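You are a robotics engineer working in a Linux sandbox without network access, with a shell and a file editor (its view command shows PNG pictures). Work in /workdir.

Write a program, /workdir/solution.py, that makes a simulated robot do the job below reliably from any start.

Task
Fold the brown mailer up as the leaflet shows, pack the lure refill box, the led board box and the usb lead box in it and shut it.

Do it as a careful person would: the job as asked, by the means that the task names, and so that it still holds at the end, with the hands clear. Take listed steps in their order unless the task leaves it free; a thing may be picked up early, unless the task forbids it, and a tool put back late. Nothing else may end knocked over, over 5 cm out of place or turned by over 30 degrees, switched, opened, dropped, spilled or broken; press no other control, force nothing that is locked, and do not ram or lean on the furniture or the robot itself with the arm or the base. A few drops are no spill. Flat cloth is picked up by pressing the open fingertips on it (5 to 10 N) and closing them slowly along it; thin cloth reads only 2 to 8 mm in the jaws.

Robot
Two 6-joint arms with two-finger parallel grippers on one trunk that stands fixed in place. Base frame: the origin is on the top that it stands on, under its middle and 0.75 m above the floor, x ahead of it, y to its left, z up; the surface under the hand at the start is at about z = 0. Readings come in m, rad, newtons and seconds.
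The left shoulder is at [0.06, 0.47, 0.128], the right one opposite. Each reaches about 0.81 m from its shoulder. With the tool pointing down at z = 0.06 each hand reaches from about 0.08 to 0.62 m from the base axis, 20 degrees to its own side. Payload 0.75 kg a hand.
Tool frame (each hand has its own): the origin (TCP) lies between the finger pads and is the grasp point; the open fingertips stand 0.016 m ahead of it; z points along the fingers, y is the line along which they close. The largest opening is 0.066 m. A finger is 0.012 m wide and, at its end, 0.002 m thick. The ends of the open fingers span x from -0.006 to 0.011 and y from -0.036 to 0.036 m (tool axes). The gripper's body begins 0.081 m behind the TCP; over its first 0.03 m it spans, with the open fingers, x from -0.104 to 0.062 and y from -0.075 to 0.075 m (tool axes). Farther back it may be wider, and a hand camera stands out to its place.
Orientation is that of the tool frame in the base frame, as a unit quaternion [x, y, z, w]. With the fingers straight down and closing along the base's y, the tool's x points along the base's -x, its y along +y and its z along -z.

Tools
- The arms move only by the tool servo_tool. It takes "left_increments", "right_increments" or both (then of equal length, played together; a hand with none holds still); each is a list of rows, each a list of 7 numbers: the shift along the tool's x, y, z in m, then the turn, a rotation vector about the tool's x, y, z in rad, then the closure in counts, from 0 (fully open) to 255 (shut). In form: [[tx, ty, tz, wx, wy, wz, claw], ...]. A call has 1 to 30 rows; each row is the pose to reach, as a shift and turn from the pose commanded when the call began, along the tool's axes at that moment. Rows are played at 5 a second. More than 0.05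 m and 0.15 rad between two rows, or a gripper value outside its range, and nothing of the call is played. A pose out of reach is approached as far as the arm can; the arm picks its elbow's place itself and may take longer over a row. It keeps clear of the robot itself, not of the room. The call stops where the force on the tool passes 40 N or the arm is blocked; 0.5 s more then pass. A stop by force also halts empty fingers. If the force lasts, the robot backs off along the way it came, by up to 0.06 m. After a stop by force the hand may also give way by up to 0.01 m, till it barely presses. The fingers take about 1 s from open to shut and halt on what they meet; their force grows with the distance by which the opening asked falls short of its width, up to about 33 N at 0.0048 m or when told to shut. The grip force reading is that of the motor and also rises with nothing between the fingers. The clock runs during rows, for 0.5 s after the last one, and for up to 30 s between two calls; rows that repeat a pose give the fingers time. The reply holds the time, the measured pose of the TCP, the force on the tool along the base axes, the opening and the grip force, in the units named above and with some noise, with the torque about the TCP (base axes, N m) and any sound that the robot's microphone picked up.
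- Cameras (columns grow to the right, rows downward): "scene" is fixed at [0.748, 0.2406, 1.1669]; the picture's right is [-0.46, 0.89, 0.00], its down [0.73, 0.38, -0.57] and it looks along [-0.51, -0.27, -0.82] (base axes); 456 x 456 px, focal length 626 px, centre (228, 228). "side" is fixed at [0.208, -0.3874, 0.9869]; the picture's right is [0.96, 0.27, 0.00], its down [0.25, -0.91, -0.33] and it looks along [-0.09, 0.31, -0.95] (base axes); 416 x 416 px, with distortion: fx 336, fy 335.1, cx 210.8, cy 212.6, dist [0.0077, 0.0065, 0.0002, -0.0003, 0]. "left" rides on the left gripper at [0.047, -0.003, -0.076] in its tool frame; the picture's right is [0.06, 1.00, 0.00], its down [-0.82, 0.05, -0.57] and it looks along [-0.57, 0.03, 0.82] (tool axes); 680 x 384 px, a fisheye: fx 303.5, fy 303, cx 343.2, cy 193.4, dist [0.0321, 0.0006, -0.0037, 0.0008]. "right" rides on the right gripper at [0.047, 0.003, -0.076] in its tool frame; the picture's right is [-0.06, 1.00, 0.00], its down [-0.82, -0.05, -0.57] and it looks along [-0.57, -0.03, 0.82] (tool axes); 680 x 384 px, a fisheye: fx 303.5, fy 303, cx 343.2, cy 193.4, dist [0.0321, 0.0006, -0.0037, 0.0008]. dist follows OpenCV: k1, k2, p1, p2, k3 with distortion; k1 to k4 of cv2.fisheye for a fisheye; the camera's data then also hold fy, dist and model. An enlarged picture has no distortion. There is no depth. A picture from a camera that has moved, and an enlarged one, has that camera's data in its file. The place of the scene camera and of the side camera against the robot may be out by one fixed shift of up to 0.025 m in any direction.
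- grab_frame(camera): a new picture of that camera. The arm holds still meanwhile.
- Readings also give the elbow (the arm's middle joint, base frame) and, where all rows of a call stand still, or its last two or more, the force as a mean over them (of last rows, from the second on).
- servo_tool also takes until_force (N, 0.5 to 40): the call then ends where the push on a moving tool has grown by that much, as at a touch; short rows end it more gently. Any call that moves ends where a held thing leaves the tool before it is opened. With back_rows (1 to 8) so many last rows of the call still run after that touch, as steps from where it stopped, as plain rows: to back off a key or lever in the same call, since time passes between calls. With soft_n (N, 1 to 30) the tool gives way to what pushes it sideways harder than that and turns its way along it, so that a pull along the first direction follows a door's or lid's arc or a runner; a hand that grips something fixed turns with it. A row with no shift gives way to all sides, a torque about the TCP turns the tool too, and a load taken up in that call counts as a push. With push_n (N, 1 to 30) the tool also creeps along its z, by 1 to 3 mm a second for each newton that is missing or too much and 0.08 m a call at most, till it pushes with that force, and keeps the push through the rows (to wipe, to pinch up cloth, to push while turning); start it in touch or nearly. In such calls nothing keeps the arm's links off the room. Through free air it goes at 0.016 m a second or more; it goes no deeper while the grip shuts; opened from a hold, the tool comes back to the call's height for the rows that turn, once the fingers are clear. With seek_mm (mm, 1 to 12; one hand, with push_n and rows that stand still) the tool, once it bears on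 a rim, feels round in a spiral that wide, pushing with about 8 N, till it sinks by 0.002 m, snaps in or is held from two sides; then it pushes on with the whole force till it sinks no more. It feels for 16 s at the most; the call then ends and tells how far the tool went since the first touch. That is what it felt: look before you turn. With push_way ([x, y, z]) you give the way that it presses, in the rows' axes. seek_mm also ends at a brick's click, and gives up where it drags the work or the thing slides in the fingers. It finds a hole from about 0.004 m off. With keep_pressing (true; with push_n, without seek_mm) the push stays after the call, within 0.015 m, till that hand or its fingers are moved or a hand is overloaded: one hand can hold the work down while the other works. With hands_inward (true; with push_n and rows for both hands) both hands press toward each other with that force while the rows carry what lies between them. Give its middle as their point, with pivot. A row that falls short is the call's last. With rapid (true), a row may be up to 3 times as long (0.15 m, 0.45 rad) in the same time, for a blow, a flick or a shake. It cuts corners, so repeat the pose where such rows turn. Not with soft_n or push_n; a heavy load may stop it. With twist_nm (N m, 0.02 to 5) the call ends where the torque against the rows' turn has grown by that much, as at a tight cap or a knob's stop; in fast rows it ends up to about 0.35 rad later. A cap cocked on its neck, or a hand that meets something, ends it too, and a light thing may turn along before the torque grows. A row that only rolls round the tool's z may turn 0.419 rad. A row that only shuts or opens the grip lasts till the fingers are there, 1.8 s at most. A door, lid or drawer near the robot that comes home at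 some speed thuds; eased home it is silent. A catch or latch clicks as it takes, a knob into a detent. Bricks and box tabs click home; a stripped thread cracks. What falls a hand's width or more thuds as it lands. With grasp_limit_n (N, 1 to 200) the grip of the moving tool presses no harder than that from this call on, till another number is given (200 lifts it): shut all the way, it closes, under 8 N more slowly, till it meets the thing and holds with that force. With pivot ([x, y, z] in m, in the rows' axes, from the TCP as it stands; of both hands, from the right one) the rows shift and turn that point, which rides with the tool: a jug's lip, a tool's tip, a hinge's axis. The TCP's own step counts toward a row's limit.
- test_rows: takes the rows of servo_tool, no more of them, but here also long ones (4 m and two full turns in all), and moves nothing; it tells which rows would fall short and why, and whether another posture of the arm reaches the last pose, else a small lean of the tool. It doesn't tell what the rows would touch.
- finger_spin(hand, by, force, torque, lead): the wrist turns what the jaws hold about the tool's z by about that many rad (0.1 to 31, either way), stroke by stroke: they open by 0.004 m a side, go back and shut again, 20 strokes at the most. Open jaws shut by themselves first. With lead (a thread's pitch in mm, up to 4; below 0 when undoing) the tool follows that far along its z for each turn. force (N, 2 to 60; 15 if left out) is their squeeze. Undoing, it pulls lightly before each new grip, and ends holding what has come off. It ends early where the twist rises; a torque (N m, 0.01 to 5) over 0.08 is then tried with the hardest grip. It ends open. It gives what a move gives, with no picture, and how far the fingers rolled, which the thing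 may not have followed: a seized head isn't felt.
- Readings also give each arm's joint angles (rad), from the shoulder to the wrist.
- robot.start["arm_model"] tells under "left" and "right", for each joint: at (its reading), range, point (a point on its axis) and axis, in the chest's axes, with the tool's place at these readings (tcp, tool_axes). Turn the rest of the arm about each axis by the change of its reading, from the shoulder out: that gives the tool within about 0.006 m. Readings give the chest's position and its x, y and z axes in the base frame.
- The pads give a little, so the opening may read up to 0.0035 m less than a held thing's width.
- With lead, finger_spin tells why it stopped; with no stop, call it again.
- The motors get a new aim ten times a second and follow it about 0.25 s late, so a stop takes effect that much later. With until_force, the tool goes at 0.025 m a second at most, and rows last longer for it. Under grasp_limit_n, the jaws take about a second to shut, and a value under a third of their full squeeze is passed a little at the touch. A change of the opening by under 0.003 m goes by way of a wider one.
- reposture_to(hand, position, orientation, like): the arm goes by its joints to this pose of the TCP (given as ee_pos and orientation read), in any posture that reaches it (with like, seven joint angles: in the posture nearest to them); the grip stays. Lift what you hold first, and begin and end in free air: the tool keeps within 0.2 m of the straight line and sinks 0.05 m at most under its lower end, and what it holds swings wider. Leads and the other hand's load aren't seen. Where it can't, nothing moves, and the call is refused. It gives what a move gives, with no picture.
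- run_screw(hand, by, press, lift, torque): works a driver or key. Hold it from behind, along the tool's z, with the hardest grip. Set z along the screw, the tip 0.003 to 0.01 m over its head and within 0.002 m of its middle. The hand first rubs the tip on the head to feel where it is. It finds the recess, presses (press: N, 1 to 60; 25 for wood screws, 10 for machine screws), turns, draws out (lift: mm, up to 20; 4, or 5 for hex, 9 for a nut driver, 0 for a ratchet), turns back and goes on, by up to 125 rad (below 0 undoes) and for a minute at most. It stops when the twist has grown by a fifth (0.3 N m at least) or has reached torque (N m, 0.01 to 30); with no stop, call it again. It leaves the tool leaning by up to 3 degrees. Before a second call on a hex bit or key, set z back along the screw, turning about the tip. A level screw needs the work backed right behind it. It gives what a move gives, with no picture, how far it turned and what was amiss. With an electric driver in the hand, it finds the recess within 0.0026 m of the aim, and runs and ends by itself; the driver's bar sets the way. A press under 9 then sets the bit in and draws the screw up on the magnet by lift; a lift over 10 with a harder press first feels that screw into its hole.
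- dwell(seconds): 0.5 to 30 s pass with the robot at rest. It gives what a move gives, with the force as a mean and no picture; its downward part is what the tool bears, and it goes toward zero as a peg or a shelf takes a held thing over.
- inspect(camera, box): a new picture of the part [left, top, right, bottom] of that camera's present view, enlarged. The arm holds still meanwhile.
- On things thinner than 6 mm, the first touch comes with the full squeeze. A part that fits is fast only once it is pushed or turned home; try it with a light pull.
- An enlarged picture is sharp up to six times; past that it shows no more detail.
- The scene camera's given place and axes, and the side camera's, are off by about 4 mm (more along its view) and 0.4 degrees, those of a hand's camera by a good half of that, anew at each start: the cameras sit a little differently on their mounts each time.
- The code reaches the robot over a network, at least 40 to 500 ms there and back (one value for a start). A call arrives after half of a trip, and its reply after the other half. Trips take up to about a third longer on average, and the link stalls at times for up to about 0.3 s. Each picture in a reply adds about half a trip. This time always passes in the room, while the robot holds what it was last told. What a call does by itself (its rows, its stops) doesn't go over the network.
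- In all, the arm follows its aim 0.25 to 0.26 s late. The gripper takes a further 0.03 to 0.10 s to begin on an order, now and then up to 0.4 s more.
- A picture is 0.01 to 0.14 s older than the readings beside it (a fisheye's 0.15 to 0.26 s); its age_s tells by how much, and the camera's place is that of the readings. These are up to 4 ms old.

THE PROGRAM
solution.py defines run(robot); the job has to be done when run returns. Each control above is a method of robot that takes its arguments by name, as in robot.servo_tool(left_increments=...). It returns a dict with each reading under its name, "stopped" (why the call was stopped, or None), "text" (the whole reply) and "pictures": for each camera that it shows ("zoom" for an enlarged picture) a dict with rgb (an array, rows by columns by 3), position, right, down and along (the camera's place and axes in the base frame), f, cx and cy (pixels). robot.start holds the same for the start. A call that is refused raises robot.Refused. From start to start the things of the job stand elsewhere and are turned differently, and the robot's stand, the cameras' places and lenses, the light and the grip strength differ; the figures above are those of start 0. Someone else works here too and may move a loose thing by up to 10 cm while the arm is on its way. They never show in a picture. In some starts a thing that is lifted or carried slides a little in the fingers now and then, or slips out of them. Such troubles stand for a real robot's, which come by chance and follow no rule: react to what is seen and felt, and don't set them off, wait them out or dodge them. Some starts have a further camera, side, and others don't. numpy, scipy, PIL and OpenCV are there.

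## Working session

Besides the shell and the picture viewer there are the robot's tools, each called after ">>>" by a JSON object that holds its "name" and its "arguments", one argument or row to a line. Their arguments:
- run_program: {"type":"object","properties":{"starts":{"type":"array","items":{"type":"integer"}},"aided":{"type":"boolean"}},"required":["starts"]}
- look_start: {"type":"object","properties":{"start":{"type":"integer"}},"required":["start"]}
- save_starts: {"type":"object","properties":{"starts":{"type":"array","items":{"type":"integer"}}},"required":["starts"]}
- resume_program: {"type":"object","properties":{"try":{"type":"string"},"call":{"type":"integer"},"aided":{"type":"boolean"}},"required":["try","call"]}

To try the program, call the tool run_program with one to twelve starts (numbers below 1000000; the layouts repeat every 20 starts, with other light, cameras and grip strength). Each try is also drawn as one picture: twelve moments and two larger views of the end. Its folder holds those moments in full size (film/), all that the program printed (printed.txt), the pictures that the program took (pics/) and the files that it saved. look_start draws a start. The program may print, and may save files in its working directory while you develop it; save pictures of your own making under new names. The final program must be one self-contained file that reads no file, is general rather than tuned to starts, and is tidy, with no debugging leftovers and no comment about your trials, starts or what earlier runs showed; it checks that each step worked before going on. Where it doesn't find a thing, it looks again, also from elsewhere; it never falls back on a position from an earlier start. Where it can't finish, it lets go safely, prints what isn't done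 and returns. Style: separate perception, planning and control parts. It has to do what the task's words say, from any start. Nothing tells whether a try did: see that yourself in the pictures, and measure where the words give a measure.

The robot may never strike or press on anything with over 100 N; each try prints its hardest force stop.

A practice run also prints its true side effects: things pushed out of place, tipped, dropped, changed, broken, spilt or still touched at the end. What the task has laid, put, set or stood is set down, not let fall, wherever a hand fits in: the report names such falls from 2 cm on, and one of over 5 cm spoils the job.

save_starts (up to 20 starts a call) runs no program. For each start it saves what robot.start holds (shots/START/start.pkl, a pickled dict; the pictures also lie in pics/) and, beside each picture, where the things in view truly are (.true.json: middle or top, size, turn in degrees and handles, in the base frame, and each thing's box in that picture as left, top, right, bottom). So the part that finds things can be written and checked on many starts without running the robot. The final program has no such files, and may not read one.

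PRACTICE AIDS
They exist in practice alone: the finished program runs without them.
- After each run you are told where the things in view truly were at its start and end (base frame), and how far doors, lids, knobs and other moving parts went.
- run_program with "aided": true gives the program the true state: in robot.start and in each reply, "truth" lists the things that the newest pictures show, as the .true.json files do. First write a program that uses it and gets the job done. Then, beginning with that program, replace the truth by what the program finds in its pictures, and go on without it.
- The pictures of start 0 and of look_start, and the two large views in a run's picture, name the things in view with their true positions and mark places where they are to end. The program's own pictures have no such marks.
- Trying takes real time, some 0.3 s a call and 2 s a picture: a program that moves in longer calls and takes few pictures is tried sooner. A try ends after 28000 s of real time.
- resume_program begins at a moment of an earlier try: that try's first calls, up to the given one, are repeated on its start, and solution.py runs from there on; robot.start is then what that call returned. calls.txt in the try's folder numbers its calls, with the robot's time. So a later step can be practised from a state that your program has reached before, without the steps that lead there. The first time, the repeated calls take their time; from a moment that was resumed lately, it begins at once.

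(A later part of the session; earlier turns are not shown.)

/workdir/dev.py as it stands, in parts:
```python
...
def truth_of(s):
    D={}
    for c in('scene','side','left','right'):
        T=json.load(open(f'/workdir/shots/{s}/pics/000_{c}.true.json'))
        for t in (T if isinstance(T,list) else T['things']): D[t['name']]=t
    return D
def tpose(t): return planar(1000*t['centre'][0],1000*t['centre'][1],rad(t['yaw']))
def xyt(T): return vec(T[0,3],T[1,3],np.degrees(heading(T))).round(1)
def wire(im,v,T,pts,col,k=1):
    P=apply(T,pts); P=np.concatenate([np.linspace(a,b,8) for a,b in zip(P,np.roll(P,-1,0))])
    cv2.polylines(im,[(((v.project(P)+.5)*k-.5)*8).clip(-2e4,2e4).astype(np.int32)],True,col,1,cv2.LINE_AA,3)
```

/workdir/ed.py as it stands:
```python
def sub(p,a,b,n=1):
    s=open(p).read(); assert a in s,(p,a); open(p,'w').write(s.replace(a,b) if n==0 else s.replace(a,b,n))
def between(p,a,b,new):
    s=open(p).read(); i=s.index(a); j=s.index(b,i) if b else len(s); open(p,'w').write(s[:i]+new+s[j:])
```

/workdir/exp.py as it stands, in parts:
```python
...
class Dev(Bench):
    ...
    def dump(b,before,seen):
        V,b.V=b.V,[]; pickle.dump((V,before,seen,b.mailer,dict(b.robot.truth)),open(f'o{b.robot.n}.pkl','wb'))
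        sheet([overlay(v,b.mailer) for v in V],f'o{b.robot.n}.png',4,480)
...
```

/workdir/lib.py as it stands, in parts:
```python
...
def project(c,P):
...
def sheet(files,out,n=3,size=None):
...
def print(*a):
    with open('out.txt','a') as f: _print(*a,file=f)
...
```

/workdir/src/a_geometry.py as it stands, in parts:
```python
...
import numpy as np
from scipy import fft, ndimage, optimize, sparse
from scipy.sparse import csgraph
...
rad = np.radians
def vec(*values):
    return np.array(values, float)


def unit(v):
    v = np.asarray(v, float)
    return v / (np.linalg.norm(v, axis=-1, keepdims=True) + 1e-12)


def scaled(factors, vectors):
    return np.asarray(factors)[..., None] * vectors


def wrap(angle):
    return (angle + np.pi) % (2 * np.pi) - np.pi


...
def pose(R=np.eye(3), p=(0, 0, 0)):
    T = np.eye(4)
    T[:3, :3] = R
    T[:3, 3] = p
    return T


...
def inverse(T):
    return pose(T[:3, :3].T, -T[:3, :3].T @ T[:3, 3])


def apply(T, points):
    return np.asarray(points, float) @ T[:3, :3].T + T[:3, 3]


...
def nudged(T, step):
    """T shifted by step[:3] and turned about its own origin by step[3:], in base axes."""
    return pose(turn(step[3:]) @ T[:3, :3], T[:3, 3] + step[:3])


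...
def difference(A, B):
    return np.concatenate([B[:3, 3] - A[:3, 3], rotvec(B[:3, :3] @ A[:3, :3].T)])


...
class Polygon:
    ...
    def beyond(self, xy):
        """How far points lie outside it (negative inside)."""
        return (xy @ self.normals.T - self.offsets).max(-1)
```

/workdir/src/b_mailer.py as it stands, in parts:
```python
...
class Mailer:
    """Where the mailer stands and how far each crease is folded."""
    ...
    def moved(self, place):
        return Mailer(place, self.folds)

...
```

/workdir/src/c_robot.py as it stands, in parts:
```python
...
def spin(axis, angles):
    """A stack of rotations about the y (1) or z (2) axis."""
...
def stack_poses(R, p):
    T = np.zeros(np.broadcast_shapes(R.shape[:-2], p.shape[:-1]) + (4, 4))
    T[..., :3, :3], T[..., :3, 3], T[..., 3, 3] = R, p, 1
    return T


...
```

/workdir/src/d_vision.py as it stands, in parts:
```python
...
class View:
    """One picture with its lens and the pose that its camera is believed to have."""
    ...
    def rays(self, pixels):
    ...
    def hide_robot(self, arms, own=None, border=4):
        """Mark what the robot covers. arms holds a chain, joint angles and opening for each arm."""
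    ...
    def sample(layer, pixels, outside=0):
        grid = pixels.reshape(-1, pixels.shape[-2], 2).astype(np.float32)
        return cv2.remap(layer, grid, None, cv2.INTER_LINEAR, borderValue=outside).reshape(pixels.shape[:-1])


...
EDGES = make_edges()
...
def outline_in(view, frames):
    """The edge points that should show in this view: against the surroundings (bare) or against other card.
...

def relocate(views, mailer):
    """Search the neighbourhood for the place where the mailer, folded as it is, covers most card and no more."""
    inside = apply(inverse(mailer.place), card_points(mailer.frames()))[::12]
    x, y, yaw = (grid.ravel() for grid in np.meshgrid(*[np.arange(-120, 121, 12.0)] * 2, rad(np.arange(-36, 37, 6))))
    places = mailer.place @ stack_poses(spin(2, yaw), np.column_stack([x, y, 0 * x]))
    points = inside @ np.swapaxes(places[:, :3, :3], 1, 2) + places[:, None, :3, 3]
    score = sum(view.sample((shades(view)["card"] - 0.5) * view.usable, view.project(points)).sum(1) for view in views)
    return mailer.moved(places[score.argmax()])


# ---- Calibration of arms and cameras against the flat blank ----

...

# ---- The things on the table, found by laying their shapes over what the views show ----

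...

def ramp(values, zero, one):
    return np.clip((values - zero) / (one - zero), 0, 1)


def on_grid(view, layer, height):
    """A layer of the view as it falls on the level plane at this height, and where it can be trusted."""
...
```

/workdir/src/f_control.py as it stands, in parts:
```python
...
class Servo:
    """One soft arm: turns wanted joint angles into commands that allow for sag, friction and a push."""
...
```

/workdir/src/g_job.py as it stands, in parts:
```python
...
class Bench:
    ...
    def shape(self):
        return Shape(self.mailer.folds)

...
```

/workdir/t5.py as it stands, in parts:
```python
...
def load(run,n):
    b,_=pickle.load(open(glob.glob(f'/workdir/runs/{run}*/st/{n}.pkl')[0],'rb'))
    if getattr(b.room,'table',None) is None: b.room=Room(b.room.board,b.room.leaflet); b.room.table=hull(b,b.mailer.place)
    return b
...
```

```bash
cd /workdir; cat > t9.py <<'E'
from t5 import *
ims=[]
for s in range(20):
    D=truth_of(s); st=pickle.load(open(f'shots/{s}/start.pkl','rb'))
    f=lambda n: xyt(tpose(D[n])).round().astype(int).tolist() if n in D else None
    print(s,f('brown mailer'),f('spares board'),f('mailer leaflet'),list(st['pictures']),np.round(st['pictures']['scene']['position'],2), np.round(st['left_ee_pos'],2))
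    if s in (0,1,4,5,6,7,10,13): ims.append(st['pictures']['scene']['rgb'][:,:,::-1].copy())
sheet(ims,n=4)
E
python3 t9.py
```

```text
0 [86, -189, 33] [230, 95, 116] None ['scene', 'right', 'left', 'side'] [0.75 0.24 1.17] [0.35 0.03 0.21]
1 [91, -124, 31] [407, 21, 6] None ['scene', 'right', 'left', 'side'] [-0.24 -0.58  0.78] [0.34 0.1  0.24]
2 [231, 8, -130] [363, -331, 84] None ['scene', 'right', 'left', 'side'] [-0.42  0.85  0.86] [0.4  0.47 0.2 ]
3 [110, 164, -72] [272, -290, -94] [539, 24, -95] ['scene', 'right', 'left', 'side'] [-0.36 -0.47  1.17] [0.29 0.04 0.27]
4 [269, -150, 112] [298, 272, 40] None ['scene', 'right', 'left', 'side'] [0.58 0.69 0.6 ] [0.29 0.21 0.32]
5 [111, -163, 71] [391, 70, 170] None ['scene', 'right', 'left', 'side'] [-0.23 -0.63  0.68] [0.34 0.09 0.23]
6 [103, -186, 52] [186, 156, -126] None ['scene', 'right', 'left', 'side'] [1.   0.17 0.92] [0.34 0.1  0.21]
7 [73, -231, 20] [228, 125, 131] None ['scene', 'right', 'left', 'side'] [0.86 0.03 0.59] [0.29 0.01 0.21]
8 [206, -16, -109] [221, -322, -91] None ['scene', 'right', 'left', 'side'] [-0.38  0.86  1.51] [0.4  0.47 0.2 ]
9 [167, 85, -85] [244, -313, 14] [585, 86, -96] ['scene', 'right', 'left', 'side'] [-0.15  0.47  0.89] [0.4  0.47 0.2 ]
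10 [44, -201, 79] [151, 185, 25] None ['scene', 'right', 'left', 'side'] [-0.15 -0.56  0.88] [0.33 0.14 0.24]
11 [242, 95, -63] [284, -311, 132] None ['scene', 'right', 'left', 'side'] [-0.15 -0.42  0.87] [0.4  0.47 0.2 ]
12 [172, 97, -118] [96, -238, 100] None ['scene', 'right', 'left', 'side'] [-0.69  0.78  0.84] [0.4  0.47 0.24]
13 [75, -229, 18] [220, 132, -109] None ['scene', 'right', 'left', 'side'] [-0.28 -0.74  0.65] [0.35 0.04 0.21]
14 [223, 141, -104] [354, -230, 27] None ['scene', 'right', 'left', 'side'] [0.9  0.36 0.61] [0.34 0.09 0.21]
15 [77, -215, 10] [409, 80, -137] None ['scene', 'right', 'left', 'side'] [-0.12 -0.8   1.2 ] [0.35 0.05 0.21]
16 [184, 79, -71] [352, -344, -86] None ['scene', 'right', 'left', 'side'] [-0.28  0.55  0.8 ] [0.4  0.47 0.29]
17 [159, 157, -81] [258, -232, -71] [580, 14, -86] ['scene', 'right', 'left', 'side'] [-0.28  0.57  0.66] [0.34 0.11 0.21]
18 [170, 66, -108] None None ['scene', 'right', 'left', 'side'] [-0.26 -0.59  0.58] [ 0.29 -0.    0.21]
19 [200, 102, -114] None [581, 45, -96] ['scene', 'right', 'left', 'side'] [-0.01 -0.55  0.8 ] [0.35 0.03 0.2 ]
```

View /workdir/my/g.png

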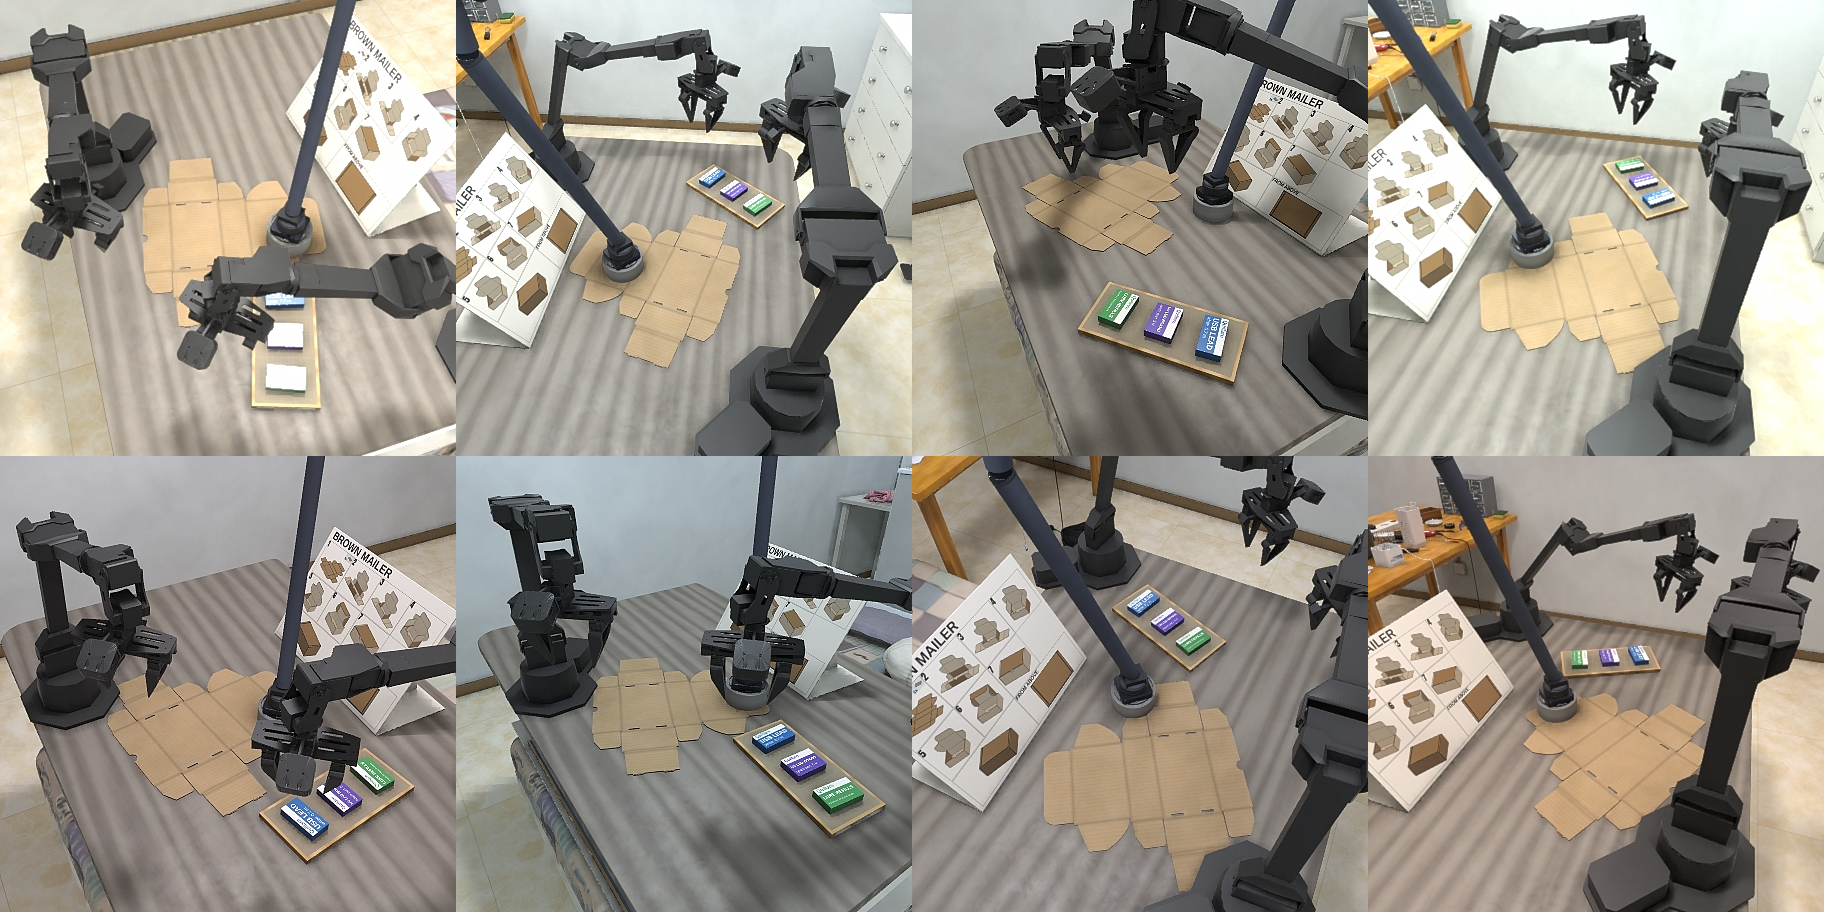

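```bash
cd /workdir; cat > t9.py <<'E'
from t5 import *
ims=[];rs=[]
for s in (2,3,8,9,11,12,14,16,17,18,19,15):
    D=truth_of(s); st=pickle.load(open(f'shots/{s}/start.pkl','rb')); v=View(st['pictures']['scene'],'scene'); im=st['pictures']['scene']['rgb'][:,:,::-1].copy()
    if s==8: D['mailer leaflet']={'centre':[.642,-.034,0],'yaw':-94}
    if 'mailer leaflet' in D:
        T=tpose(D['mailer leaflet']); wire(im,v,T,[(-210,-96,0),(210,-96,0),(210,38,265),(-210,38,265)],(0,0,255))
        u,h=np.meshgrid(np.arange(-230,230.),np.arange(320,-20.,-1)); P=apply(T,np.stack([u,-96.5+h*134/297,h*265/297],-1))
        rs.append(cv2.remap(st['pictures']['scene']['rgb'][:,:,::-1].copy(),v.project(P).astype(np.float32),None,1))
    ims.append(cv2.resize(im,(340,340),interpolation=cv2.INTER_AREA))
sheet(ims,'my/a.png',n=6); sheet(rs[:4],'my/b.png',n=4); A,B=cv2.imread('my/a.png'),cv2.imread('my/b.png')
cv2.imwrite('my/g.png',np.vstack([A,np.pad(B,((0,0),(0,A.shape[1]-B.shape[1]),(0,0)))]))
E
python3 t9.py; cat t1.py
```

```text
from dev import *
import time
ims=[]
for s in range(20):
    st=pickle.load(open(f'shots/{s}/start.pkl','rb')); tr=truth_of(s); arms=[Servo(h,st) for h in SHOULDERS]; V=[]
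    for c in('scene','side'):
        v=View(st['pictures'][c]); v.hide_robot([(a.chain,a.q,a.opening) for a in arms]); v.shades=shades(v); V.append(v)
    line=str(s); t=time.time()
    for VV in (V[:1],V):
        a,B=find_blank(VV); b,Bo=find_board(VV,Mailer(B)); c,L=find_leaflet(VV)
        e=xyt(inverse(tpose(tr['brown mailer']))@B); f=xyt(inverse(tpose(tr['spares board']))@Bo); f[2]=(f[2]+90)%180-90
        line+=f' | {a:.2f} {e.round()} {b:.2f} {f.round()} {c:.2f} {xyt(L).round()}'
    print(line,round(time.time()-t,1))
    im=V[0].rgb[:,:,::-1].astype(np.uint8).copy(); im[V[0].usable==0]//=2
    wire(im,V[0],L,[(-210,-96,0),(210,-96,0),(210,96,265),(-210,96,265)],(0,0,255)); ims.append(im)
sheet(ims,n=5,H=300)
```

View /workdir/my/g.png

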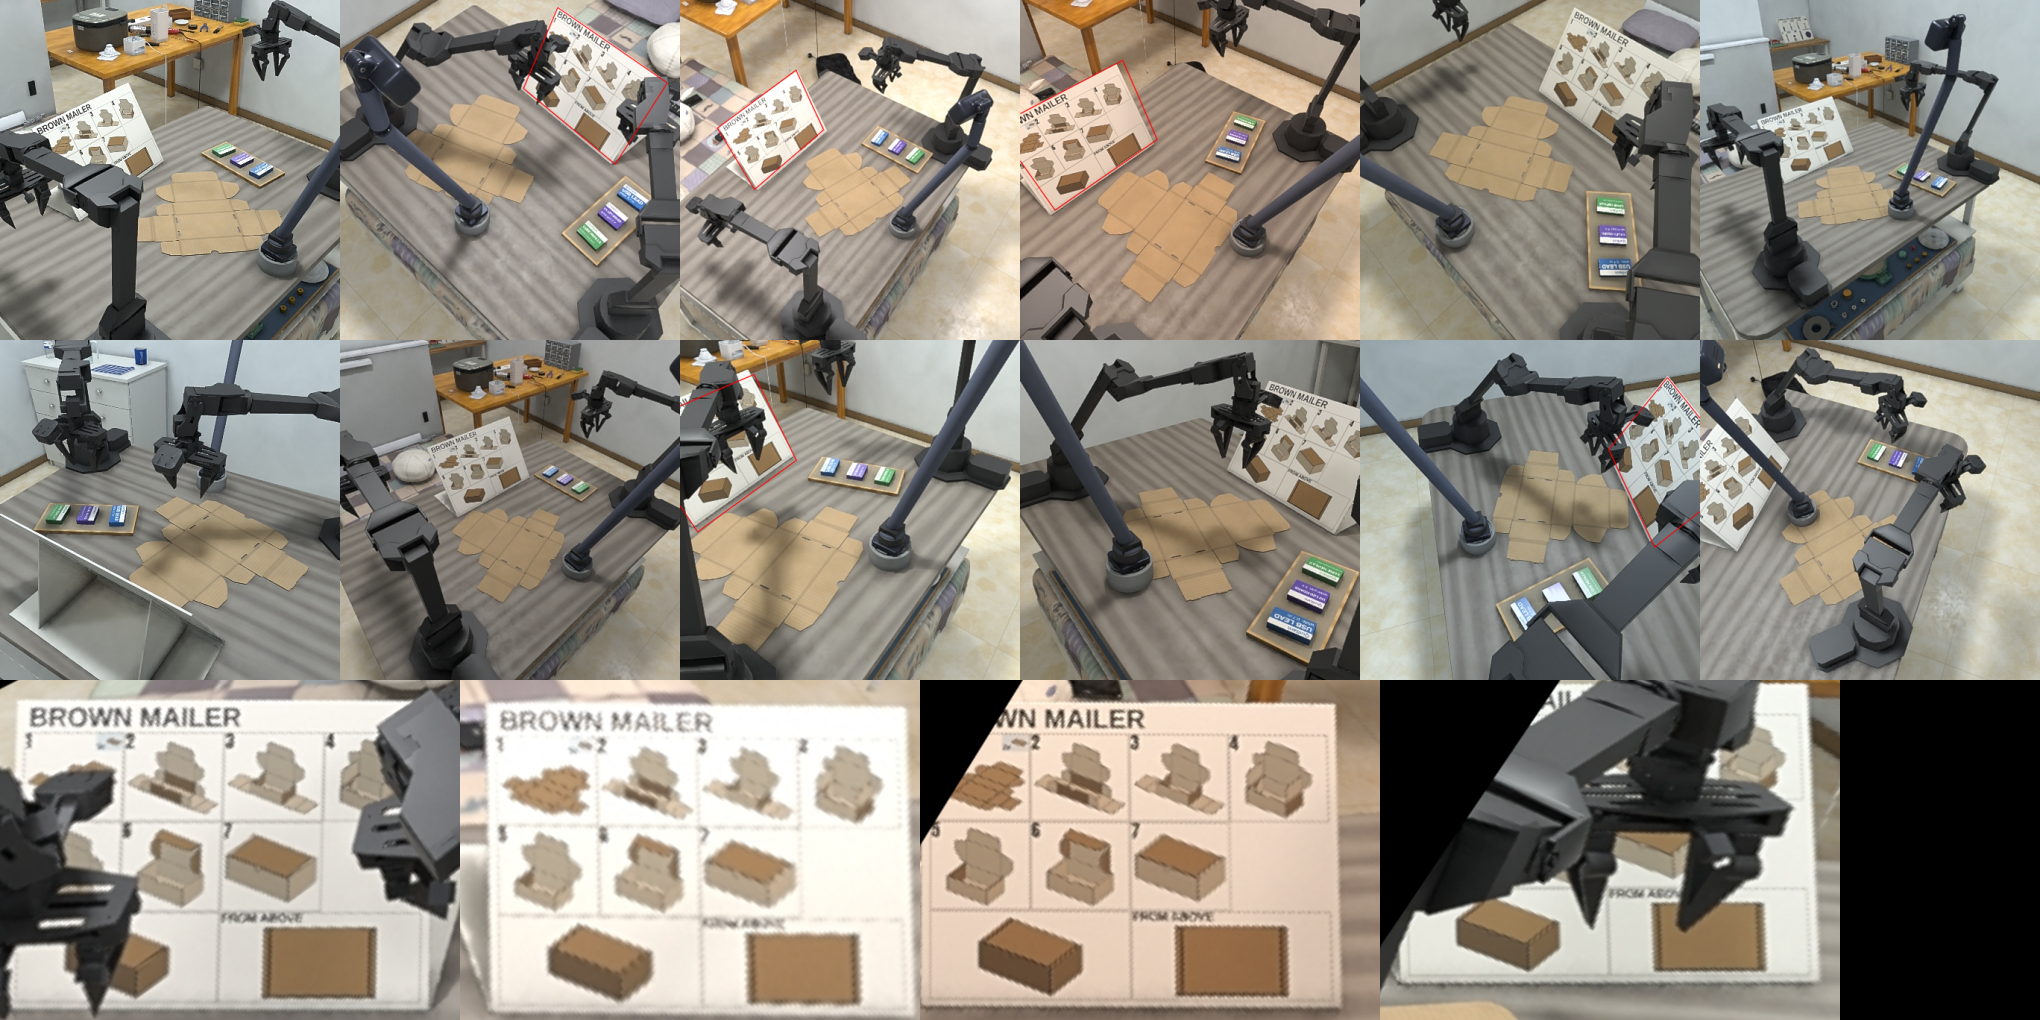

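```bash
cd /workdir; python3 - <<'E'
from ed import *
p='src/d_vision.py'
between(p,'def relocate(views','# ---- Calibration of arms','')
between(p,'# ---- The things on the table',None,'''# ---- The things on the table, found by pairs of spots that differ in a known way ----

Pattern = namedtuple("Pattern", "layer high low facing", defaults=(Z,))
Parcel = namedtuple("Parcel", "name size tint")
Found = namedtuple("Found", "score place")

BOARD_SIZE, LEAFLET_SIZE, LEAFLET_RUN = vec(130, 280, 12), vec(420, 193, 265), 134.0
PARCELS = [Parcel("lure refill box", vec(75, 46, 16), vec(-0.25, 0.97)),
           Parcel("led board box", vec(70, 50, 16), vec(-0.65, -0.76)),
           Parcel("usb lead box", vec(80, 42, 17), vec(-0.99, 0.12))]


def contrast(view, pattern, places):
    """For each place, from -1 to 1, how much the pattern's high spots exceed its low spots in the view."""
    layer = np.where(view.usable > 0, pattern.layer(view), np.nan).astype(np.float32)
    spots, scores = np.vstack([pattern.high, pattern.low]).astype(np.float32), []
    for part in np.array_split(places.astype(np.float32), len(places) // 2000 + 1):
        points = (part[:, :3, :3].reshape(-1, 3) @ spots.T).reshape(len(part), 3, -1).swapaxes(1, 2) + part[:, None, :3, 3]
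        high, low = np.split(view.sample(layer, view.project(points), np.nan), 2, 1)
        scores.append(np.nansum(np.clip((high - low) / 0.22, -1, 1) - 0.4, 1) / (0.6 * len(pattern.high)))
    faced = np.sum(places[:, :3, :3] @ pattern.facing * unit(view.pose[:3, 3] - places[:, :3, 3]), 1) > 0.15
    return np.maximum(np.concatenate(scores), 0) * faced


def place_grid(xs, ys, degrees):
    x, y, yaw = (grid.ravel() for grid in np.meshgrid(xs, ys, rad(degrees)))
    return stack_poses(spin(2, yaw), np.column_stack([x, y, 0 * x]))


def best_place(views, pattern_for, places, stride, swivel):
    """The place, among these and near the best of them, at which the views show the pattern best."""
    patterns, rng = [pattern_for(view) for view in views], np.random.default_rng(0)
    for kept, share in ((40, 0.5), (12, 0.3), (8, 0.15), (8, 0)):
        scores = sum(contrast(view, pattern, places) for view, pattern in zip(views, patterns) if len(pattern.high))
        best = np.argsort(-scores)[:kept]
        if not share:
            steps = [difference(places[best[0]], place) for place in places[best]]
            return Found(scores[best[0]], nudged(places[best[0]], np.median(steps, 0)))
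        x, y, yaw = rng.normal(0, share, (3, 40, 1)) * (np.arange(40) > 0)[:, None]
        places = (places[best] @ stack_poses(spin(2, yaw * rad(swivel)), stride * np.stack([x, y, 0 * x], -1))).reshape(-1, 4, 4)


def rim_spots(half, gap, height, count):
    """Spots that lie so far outside a rectangle (inside if negative), so many to a side."""
    shares = (np.arange(count) + 0.5) / count * 2 - 1
    return np.array([(*spot, height) for s in (-1, 1) for share in shares
                     for spot in ((s * (half[0] + gap), share * half[1]), (share * half[0], s * (half[1] + gap)))])


def beyond_blank(xy):
    return np.min([panel.beyond(xy) for panel in PANELS.values()], 0)


def find_blank(views):
    outside = EDGES.point + 16 * EDGES.outward
    rim = np.flatnonzero(beyond_blank(outside[:, :2]) > 12)[::7]
    pattern = Pattern(lambda view: view.brown, (EDGES.point - 14 * EDGES.outward)[rim], outside[rim])
    places = place_grid(np.arange(-100, 500, 22), np.arange(-400, 401, 22), np.arange(0, 360, 7.5))
    return best_place(views, lambda view: pattern, places, 22, 7.5)


def relocate(views, mailer):
    """The mailer, folded as it is, moved to where in the neighbourhood its silhouette shows best."""
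    frames = mailer.frames()

    def silhouette(view):
        outline, eye = outline_in(view, frames), view.pose[:3, 3]
        rim = np.flatnonzero(outline.bare)[::5]
        reach = np.linalg.norm(mailer.place[:3, 3] - eye)
        depths = vec(*(np.linalg.norm(apply(frames[NAMES[outline.panel[i]]], outline.flat[i]) - eye) for i in rim))
        spots = [eye + scaled(depths, view.rays((outline.pixels + gap * view.focal / reach * outline.across)[rim])) for gap in (-10, 10)]
        return Pattern(lambda view: view.brown, *(apply(inverse(mailer.place), side) for side in spots))

    places = mailer.place @ place_grid(*[np.arange(-120, 121, 15)] * 2, np.arange(-42, 43, 7))
    return mailer.moved(best_place(views, silhouette, places, 15, 7).place)


def find_board(views, blank):
    """The spares board is browner than the table round it and than the boxes along its middle."""
    half, top = BOARD_SIZE[:2] / 2, BOARD_SIZE[2]
    boxes = np.array([(0, y, top + 16) for y in (-88, 0, 88) for _ in (-1, 1)])
    between = np.array([(x, y, top) for y in (-88, 0, 88) for x in (-54, 54)])
    pattern = Pattern(lambda view: view.brown, np.vstack([rim_spots(half - 8, -2, top, 4), between, between]),
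                      np.vstack([rim_spots(half - 8, 26, 3, 4), boxes - 8 * Y, boxes + 8 * Y]))
    places = place_grid(np.arange(-200, 600, 14), np.arange(-500, 501, 14), np.arange(0, 180, 7.5))
    places = places[beyond_blank(apply(inverse(blank.place), places[:, :3, 3])[:, :2]) > 50]
    return best_place(views, lambda view: pattern, places, 14, 7.5)


def find_leaflet(views, blank):
    """The leaflet's pictures are darker and browner than the paper round them; it is turned toward the blank."""
    slope = unit(vec(0, LEAFLET_RUN, LEAFLET_SIZE[2]))
    pictures = [(u, 40, 76, 42) for u in (-100, 100)] * 2 + [(u, 130, 54, 44) for u in (-150, -50, 50)]
    pictures += [(u, 218, 50, 44) for u in (-150, -50, 50, 150)]
    spots = [[(u, h), (u + du, max(h + dh, 3))] for u, h, wide, high in pictures for du, dh in ((-wide, 0), (wide, 0), (0, high), (0, -high))]
    spots += [[(50, 130), (u, 130)] for u in (130, 170)]
    ink, paper = np.moveaxis(np.array(spots) @ np.array([X, slope]) - LEAFLET_SIZE[1] / 2 * Y, 1, 0)
    pattern = Pattern(lambda view: 0.7 * view.brown - 0.4 * view.light, ink, paper, np.cross(X, slope))
    places = place_grid(np.arange(-650, 850, 22), np.arange(-750, 751, 22), np.arange(0, 360, 7.5))
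    way = blank.place[:3, 3] - places[:, :3, 3]
    apart = np.linalg.norm(way, axis=1)
    places = places[(apart > 200) & (apart < 750) & (np.sum(way * places[:, :3, 1], 1) < -0.6 * apart)]
    return best_place(views, lambda view: pattern, places, 22, 7.5)


def find_parcel(views, parcel, near, reach, height):
    """A small box that stands at this height within reach of a spot: first by its colour, then by its rim."""
    half, top = parcel.size[:2] / 2, height + parcel.size[2]

    def colour(view):
        tint = np.dstack([view.brown - np.median(view.brown), 2 * (view.green - np.median(view.green))])
        return np.clip(tint @ parcel.tint - 1.5 * np.abs(tint @ (parcel.tint[::-1] * (1, -1))), 0, 0.25)

    def printed(view):
        tint = np.hypot(np.minimum(view.brown - np.median(view.brown), 0), 2 * (view.green - np.median(view.green)))
        return np.maximum(ramp(tint, 0.12, 0.4), ramp(view.light - np.median(view.light) - view.brown.clip(0), 0.1, 0.4)) * 0.22

    def rim(view):
        shifts = [(apply(inverse(rough.place), view.pose[:3, 3]) - top * Z) * vec(1, 1, 0)] * 2
        outside = np.vstack([rim_spots(half - 3, gap, top, 5) for gap in (4.5, 6, 8, 11)])
        outside[:, 2] -= parcel.size[2] * (np.sum(np.sign(outside) * (np.abs(outside) > (*half, np.inf)) * shifts[0], 1) > 0)
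        return Pattern(printed, np.vstack([rim_spots(half - 3, gap, top, 5) for gap in (1.5, 0, -2, -5)]), outside)

    blob = Pattern(colour, rim_spots(vec(6, 6), 4, top, 3), rim_spots(vec(30, 30), 20, top, 3))
    offsets = np.arange(-reach, reach + 1, 8.0)
    rough = best_place(views, lambda view: blob, place_grid(near[0] + offsets, near[1] + offsets, [0]), 8, 0)
    whole = Pattern(printed, np.vstack([rim_spots(half - 5, gap, top, 4) for gap in (0, -8)]),
                    np.vstack([rim_spots(half, gap, top - 8, 4) for gap in (7, 13)]))
    offsets = np.arange(-24, 25, 4.0)
    placed = best_place(views, lambda view: whole, rough.place @ place_grid(offsets, offsets, np.arange(0, 180, 7.5)), 4, 7.5)
    rough, seen = placed, rough.score
    fine = best_place(views, rim, rough.place @ place_grid(*[np.arange(-6, 7, 2.0)] * 2, np.arange(-9, 10, 3)), 2, 3)
    return Found(min(seen, fine.score), fine.place)
''')
sub('src/a_geometry.py','def wrap(angle):','''def ramp(values, zero, one):
    return np.clip((values - zero) / (one - zero), 0, 1)


def wrap(angle):''')
sub('src/a_geometry.py','from scipy import fft, ndimage','from scipy import ndimage')
E
cat > t1.py <<'E'
from dev import *
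import time
R={}
for s in range(int(sys.argv[1]),20,2):
    st=pickle.load(open(f'shots/{s}/start.pkl','rb')); tr=truth_of(s); arms=[Servo(h,st) for h in SHOULDERS]; V=[]
    for c in('scene','side'):
        v=View(st['pictures'][c]); v.hide_robot([(a.chain,a.q,a.opening) for a in arms]); V.append(v)
    line=str(s); t=time.time()
    for VV in (V[:1],V):
        a,B=find_blank(VV); b,Bo=find_board(VV,Mailer(B)); c,L=find_leaflet(VV,Mailer(B))
        e=xyt(inverse(tpose(tr['brown mailer']))@B); f=xyt(inverse(tpose(tr['spares board']))@Bo) if 'spares board' in tr else xyt(Bo); f[2]=(f[2]+90)%180-90
        I=lambda x: x.round().astype(int).tolist()
        line+=f' | {a:.2f} {I(e)} {b:.2f} {I(f)} {c:.2f} {I(xyt(L))}'
    print(line,round(time.time()-t,1)); R[s]=(Bo,L)
pickle.dump(R,open(f'my/rooms{sys.argv[1]}.pkl','wb'))
E
export OMP_NUM_THREADS=1 OPENBLAS_NUM_THREADS=1; (timeout 500 python3 t1.py 0 > my/a.txt 2>&1 & timeout 500 python3 t1.py 1 > my/b.txt 2>&1; wait); cat my/a.txt my/b.txt | sort -n
```

```text
0 | 0.63 [-2, 9, 2] 0.38 [7, -2, 1] 0.64 [-304, 73, 47] | 1.07 [-11, -6, -1] 0.72 [-7, 18, 2] 1.35 [-311, 47, 48] 2.7
1 | 0.91 [7, -20, 0] 0.51 [22, -11, -2] 0.80 [-183, 150, 44] | 1.68 [14, -15, 0] 1.16 [22, -11, -2] 1.31 [-184, 149, 45] 3.2
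2 | 0.77 [-3, -17, 1] 0.56 [15, 6, -1] 0.39 [610, 70, -67] | 1.71 [-12, -14, 0] 1.28 [15, 4, 0] 1.22 [646, 86, -81] 2.2
3 | 0.71 [-19, -15, 0] 0.66 [-13, -13, 0] 0.56 [550, 43, -101] | 1.18 [-21, -7, -1] 1.34 [-14, -3, 0] 0.82 [541, 34, -96] 3.3
4 | 0.94 [-11, -7, 1] 0.76 [3, -18, 1] 0.60 [-209, 22, 88] | 1.62 [-11, -8, 1] 1.26 [3, -17, 1] 1.21 [-187, 49, 94] 2.2
5 | 0.74 [12, -6, -2] 0.49 [-13, 8, -2] 0.82 [-192, 178, 46] | 1.45 [13, -12, 0] 0.95 [-18, 4, -1] 1.41 [-184, 173, 44] 3.3
6 | 0.70 [18, -34, -1] 0.69 [-16, 36, 0] 0.41 [-352, 159, 55] | 0.92 [5, -27, 0] 0.69 [-16, 36, 0] 0.79 [-212, 125, 43] 2.2
7 | 0.74 [-20, 12, -2] 0.62 [24, 9, -1] 0.31 [-151, 184, 78] | 1.59 [-20, 11, -1] 1.18 [23, 9, 0] 0.76 [-265, 97, 39] 2.1
8 | 0.88 [8, -11, 2] 0.72 [3, -13, -1] 1.00 [636, -36, -94] | 1.82 [10, -10, 0] 1.37 [6, -13, 0] 1.93 [642, -41, -96] 2.9
9 | 0.91 [-29, -4, -1] 0.79 [-1, 30, 0] 0.96 [589, 113, -97] | 1.76 [-15, -7, 0] 1.39 [-1, 22, 0] 1.94 [588, 106, -98] 2.1
10 | 0.74 [-2, -14, 0] 0.70 [14, -5, -1] 0.94 [-279, 63, 46] | 1.25 [-2, -10, 1] 1.04 [10, -5, 0] 1.61 [-278, 61, 46] 3.2
11 | 1.00 [-8, -11, 0] 0.67 [18, 0, -2] 0.85 [643, 33, -92] | 2.00 [-12, -14, 0] 1.35 [12, 4, 0] 1.80 [637, 27, -93] 2.1
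12 | 0.74 [-1, -6, 1] 0.45 [-54, 81, -90] 0.82 [593, 52, -80] | 1.60 [-3, -1, -1] 1.00 [1, -4, 0] 1.74 [612, 43, -88] 2.4
13 | 0.60 [-14, -5, 0] 0.37 [9, -11, -10] 0.89 [-309, 62, 45] | 1.31 [-17, -1, 0] 0.96 [12, -11, -7] 1.39 [-310, 61, 45] 3.3
14 | 0.96 [-6, -17, -1] 0.56 [-18, 0, 0] 0.33 [741, -147, -92] | 1.64 [9, -13, 0] 1.02 [-17, 0, 0] 0.65 [617, 47, -94] 2.9
15 | 0.57 [-7, 16, 0] 0.66 [-12, -20, 0] 0.57 [-191, 197, 49] | 1.43 [0, 11, 0] 0.77 [-12, -16, 0] 1.05 [-189, 193, 49] 3.0
16 | 0.91 [-3, -3, -1] 0.33 [12, -1, -1] 1.00 [598, -34, -89] | 1.85 [-8, -6, -1] 0.74 [-12, -12, 0] 1.87 [585, -17, -90] 3.2
17 | 0.63 [9, 20, 0] 0.28 [22, -73, -3] 0.26 [572, -444, -108] | 1.46 [4, 18, 1] 0.69 [-4, 10, 0] 0.91 [597, 7, -88] 2.8
18 | 0.77 [19, 7, -1] 0.45 [244, -291, -72] 0.62 [602, 28, -96] | 1.19 [17, 5, 0] 1.23 [247, -290, -70] 1.38 [596, 18, -91] 3.2
19 | 0.91 [-1, -9, 1] 0.36 [85, -320, 16] 0.46 [588, 59, -99] | 1.43 [3, -12, 0] 1.05 [138, -234, -77] 0.96 [578, 45, -95] 2.5
```

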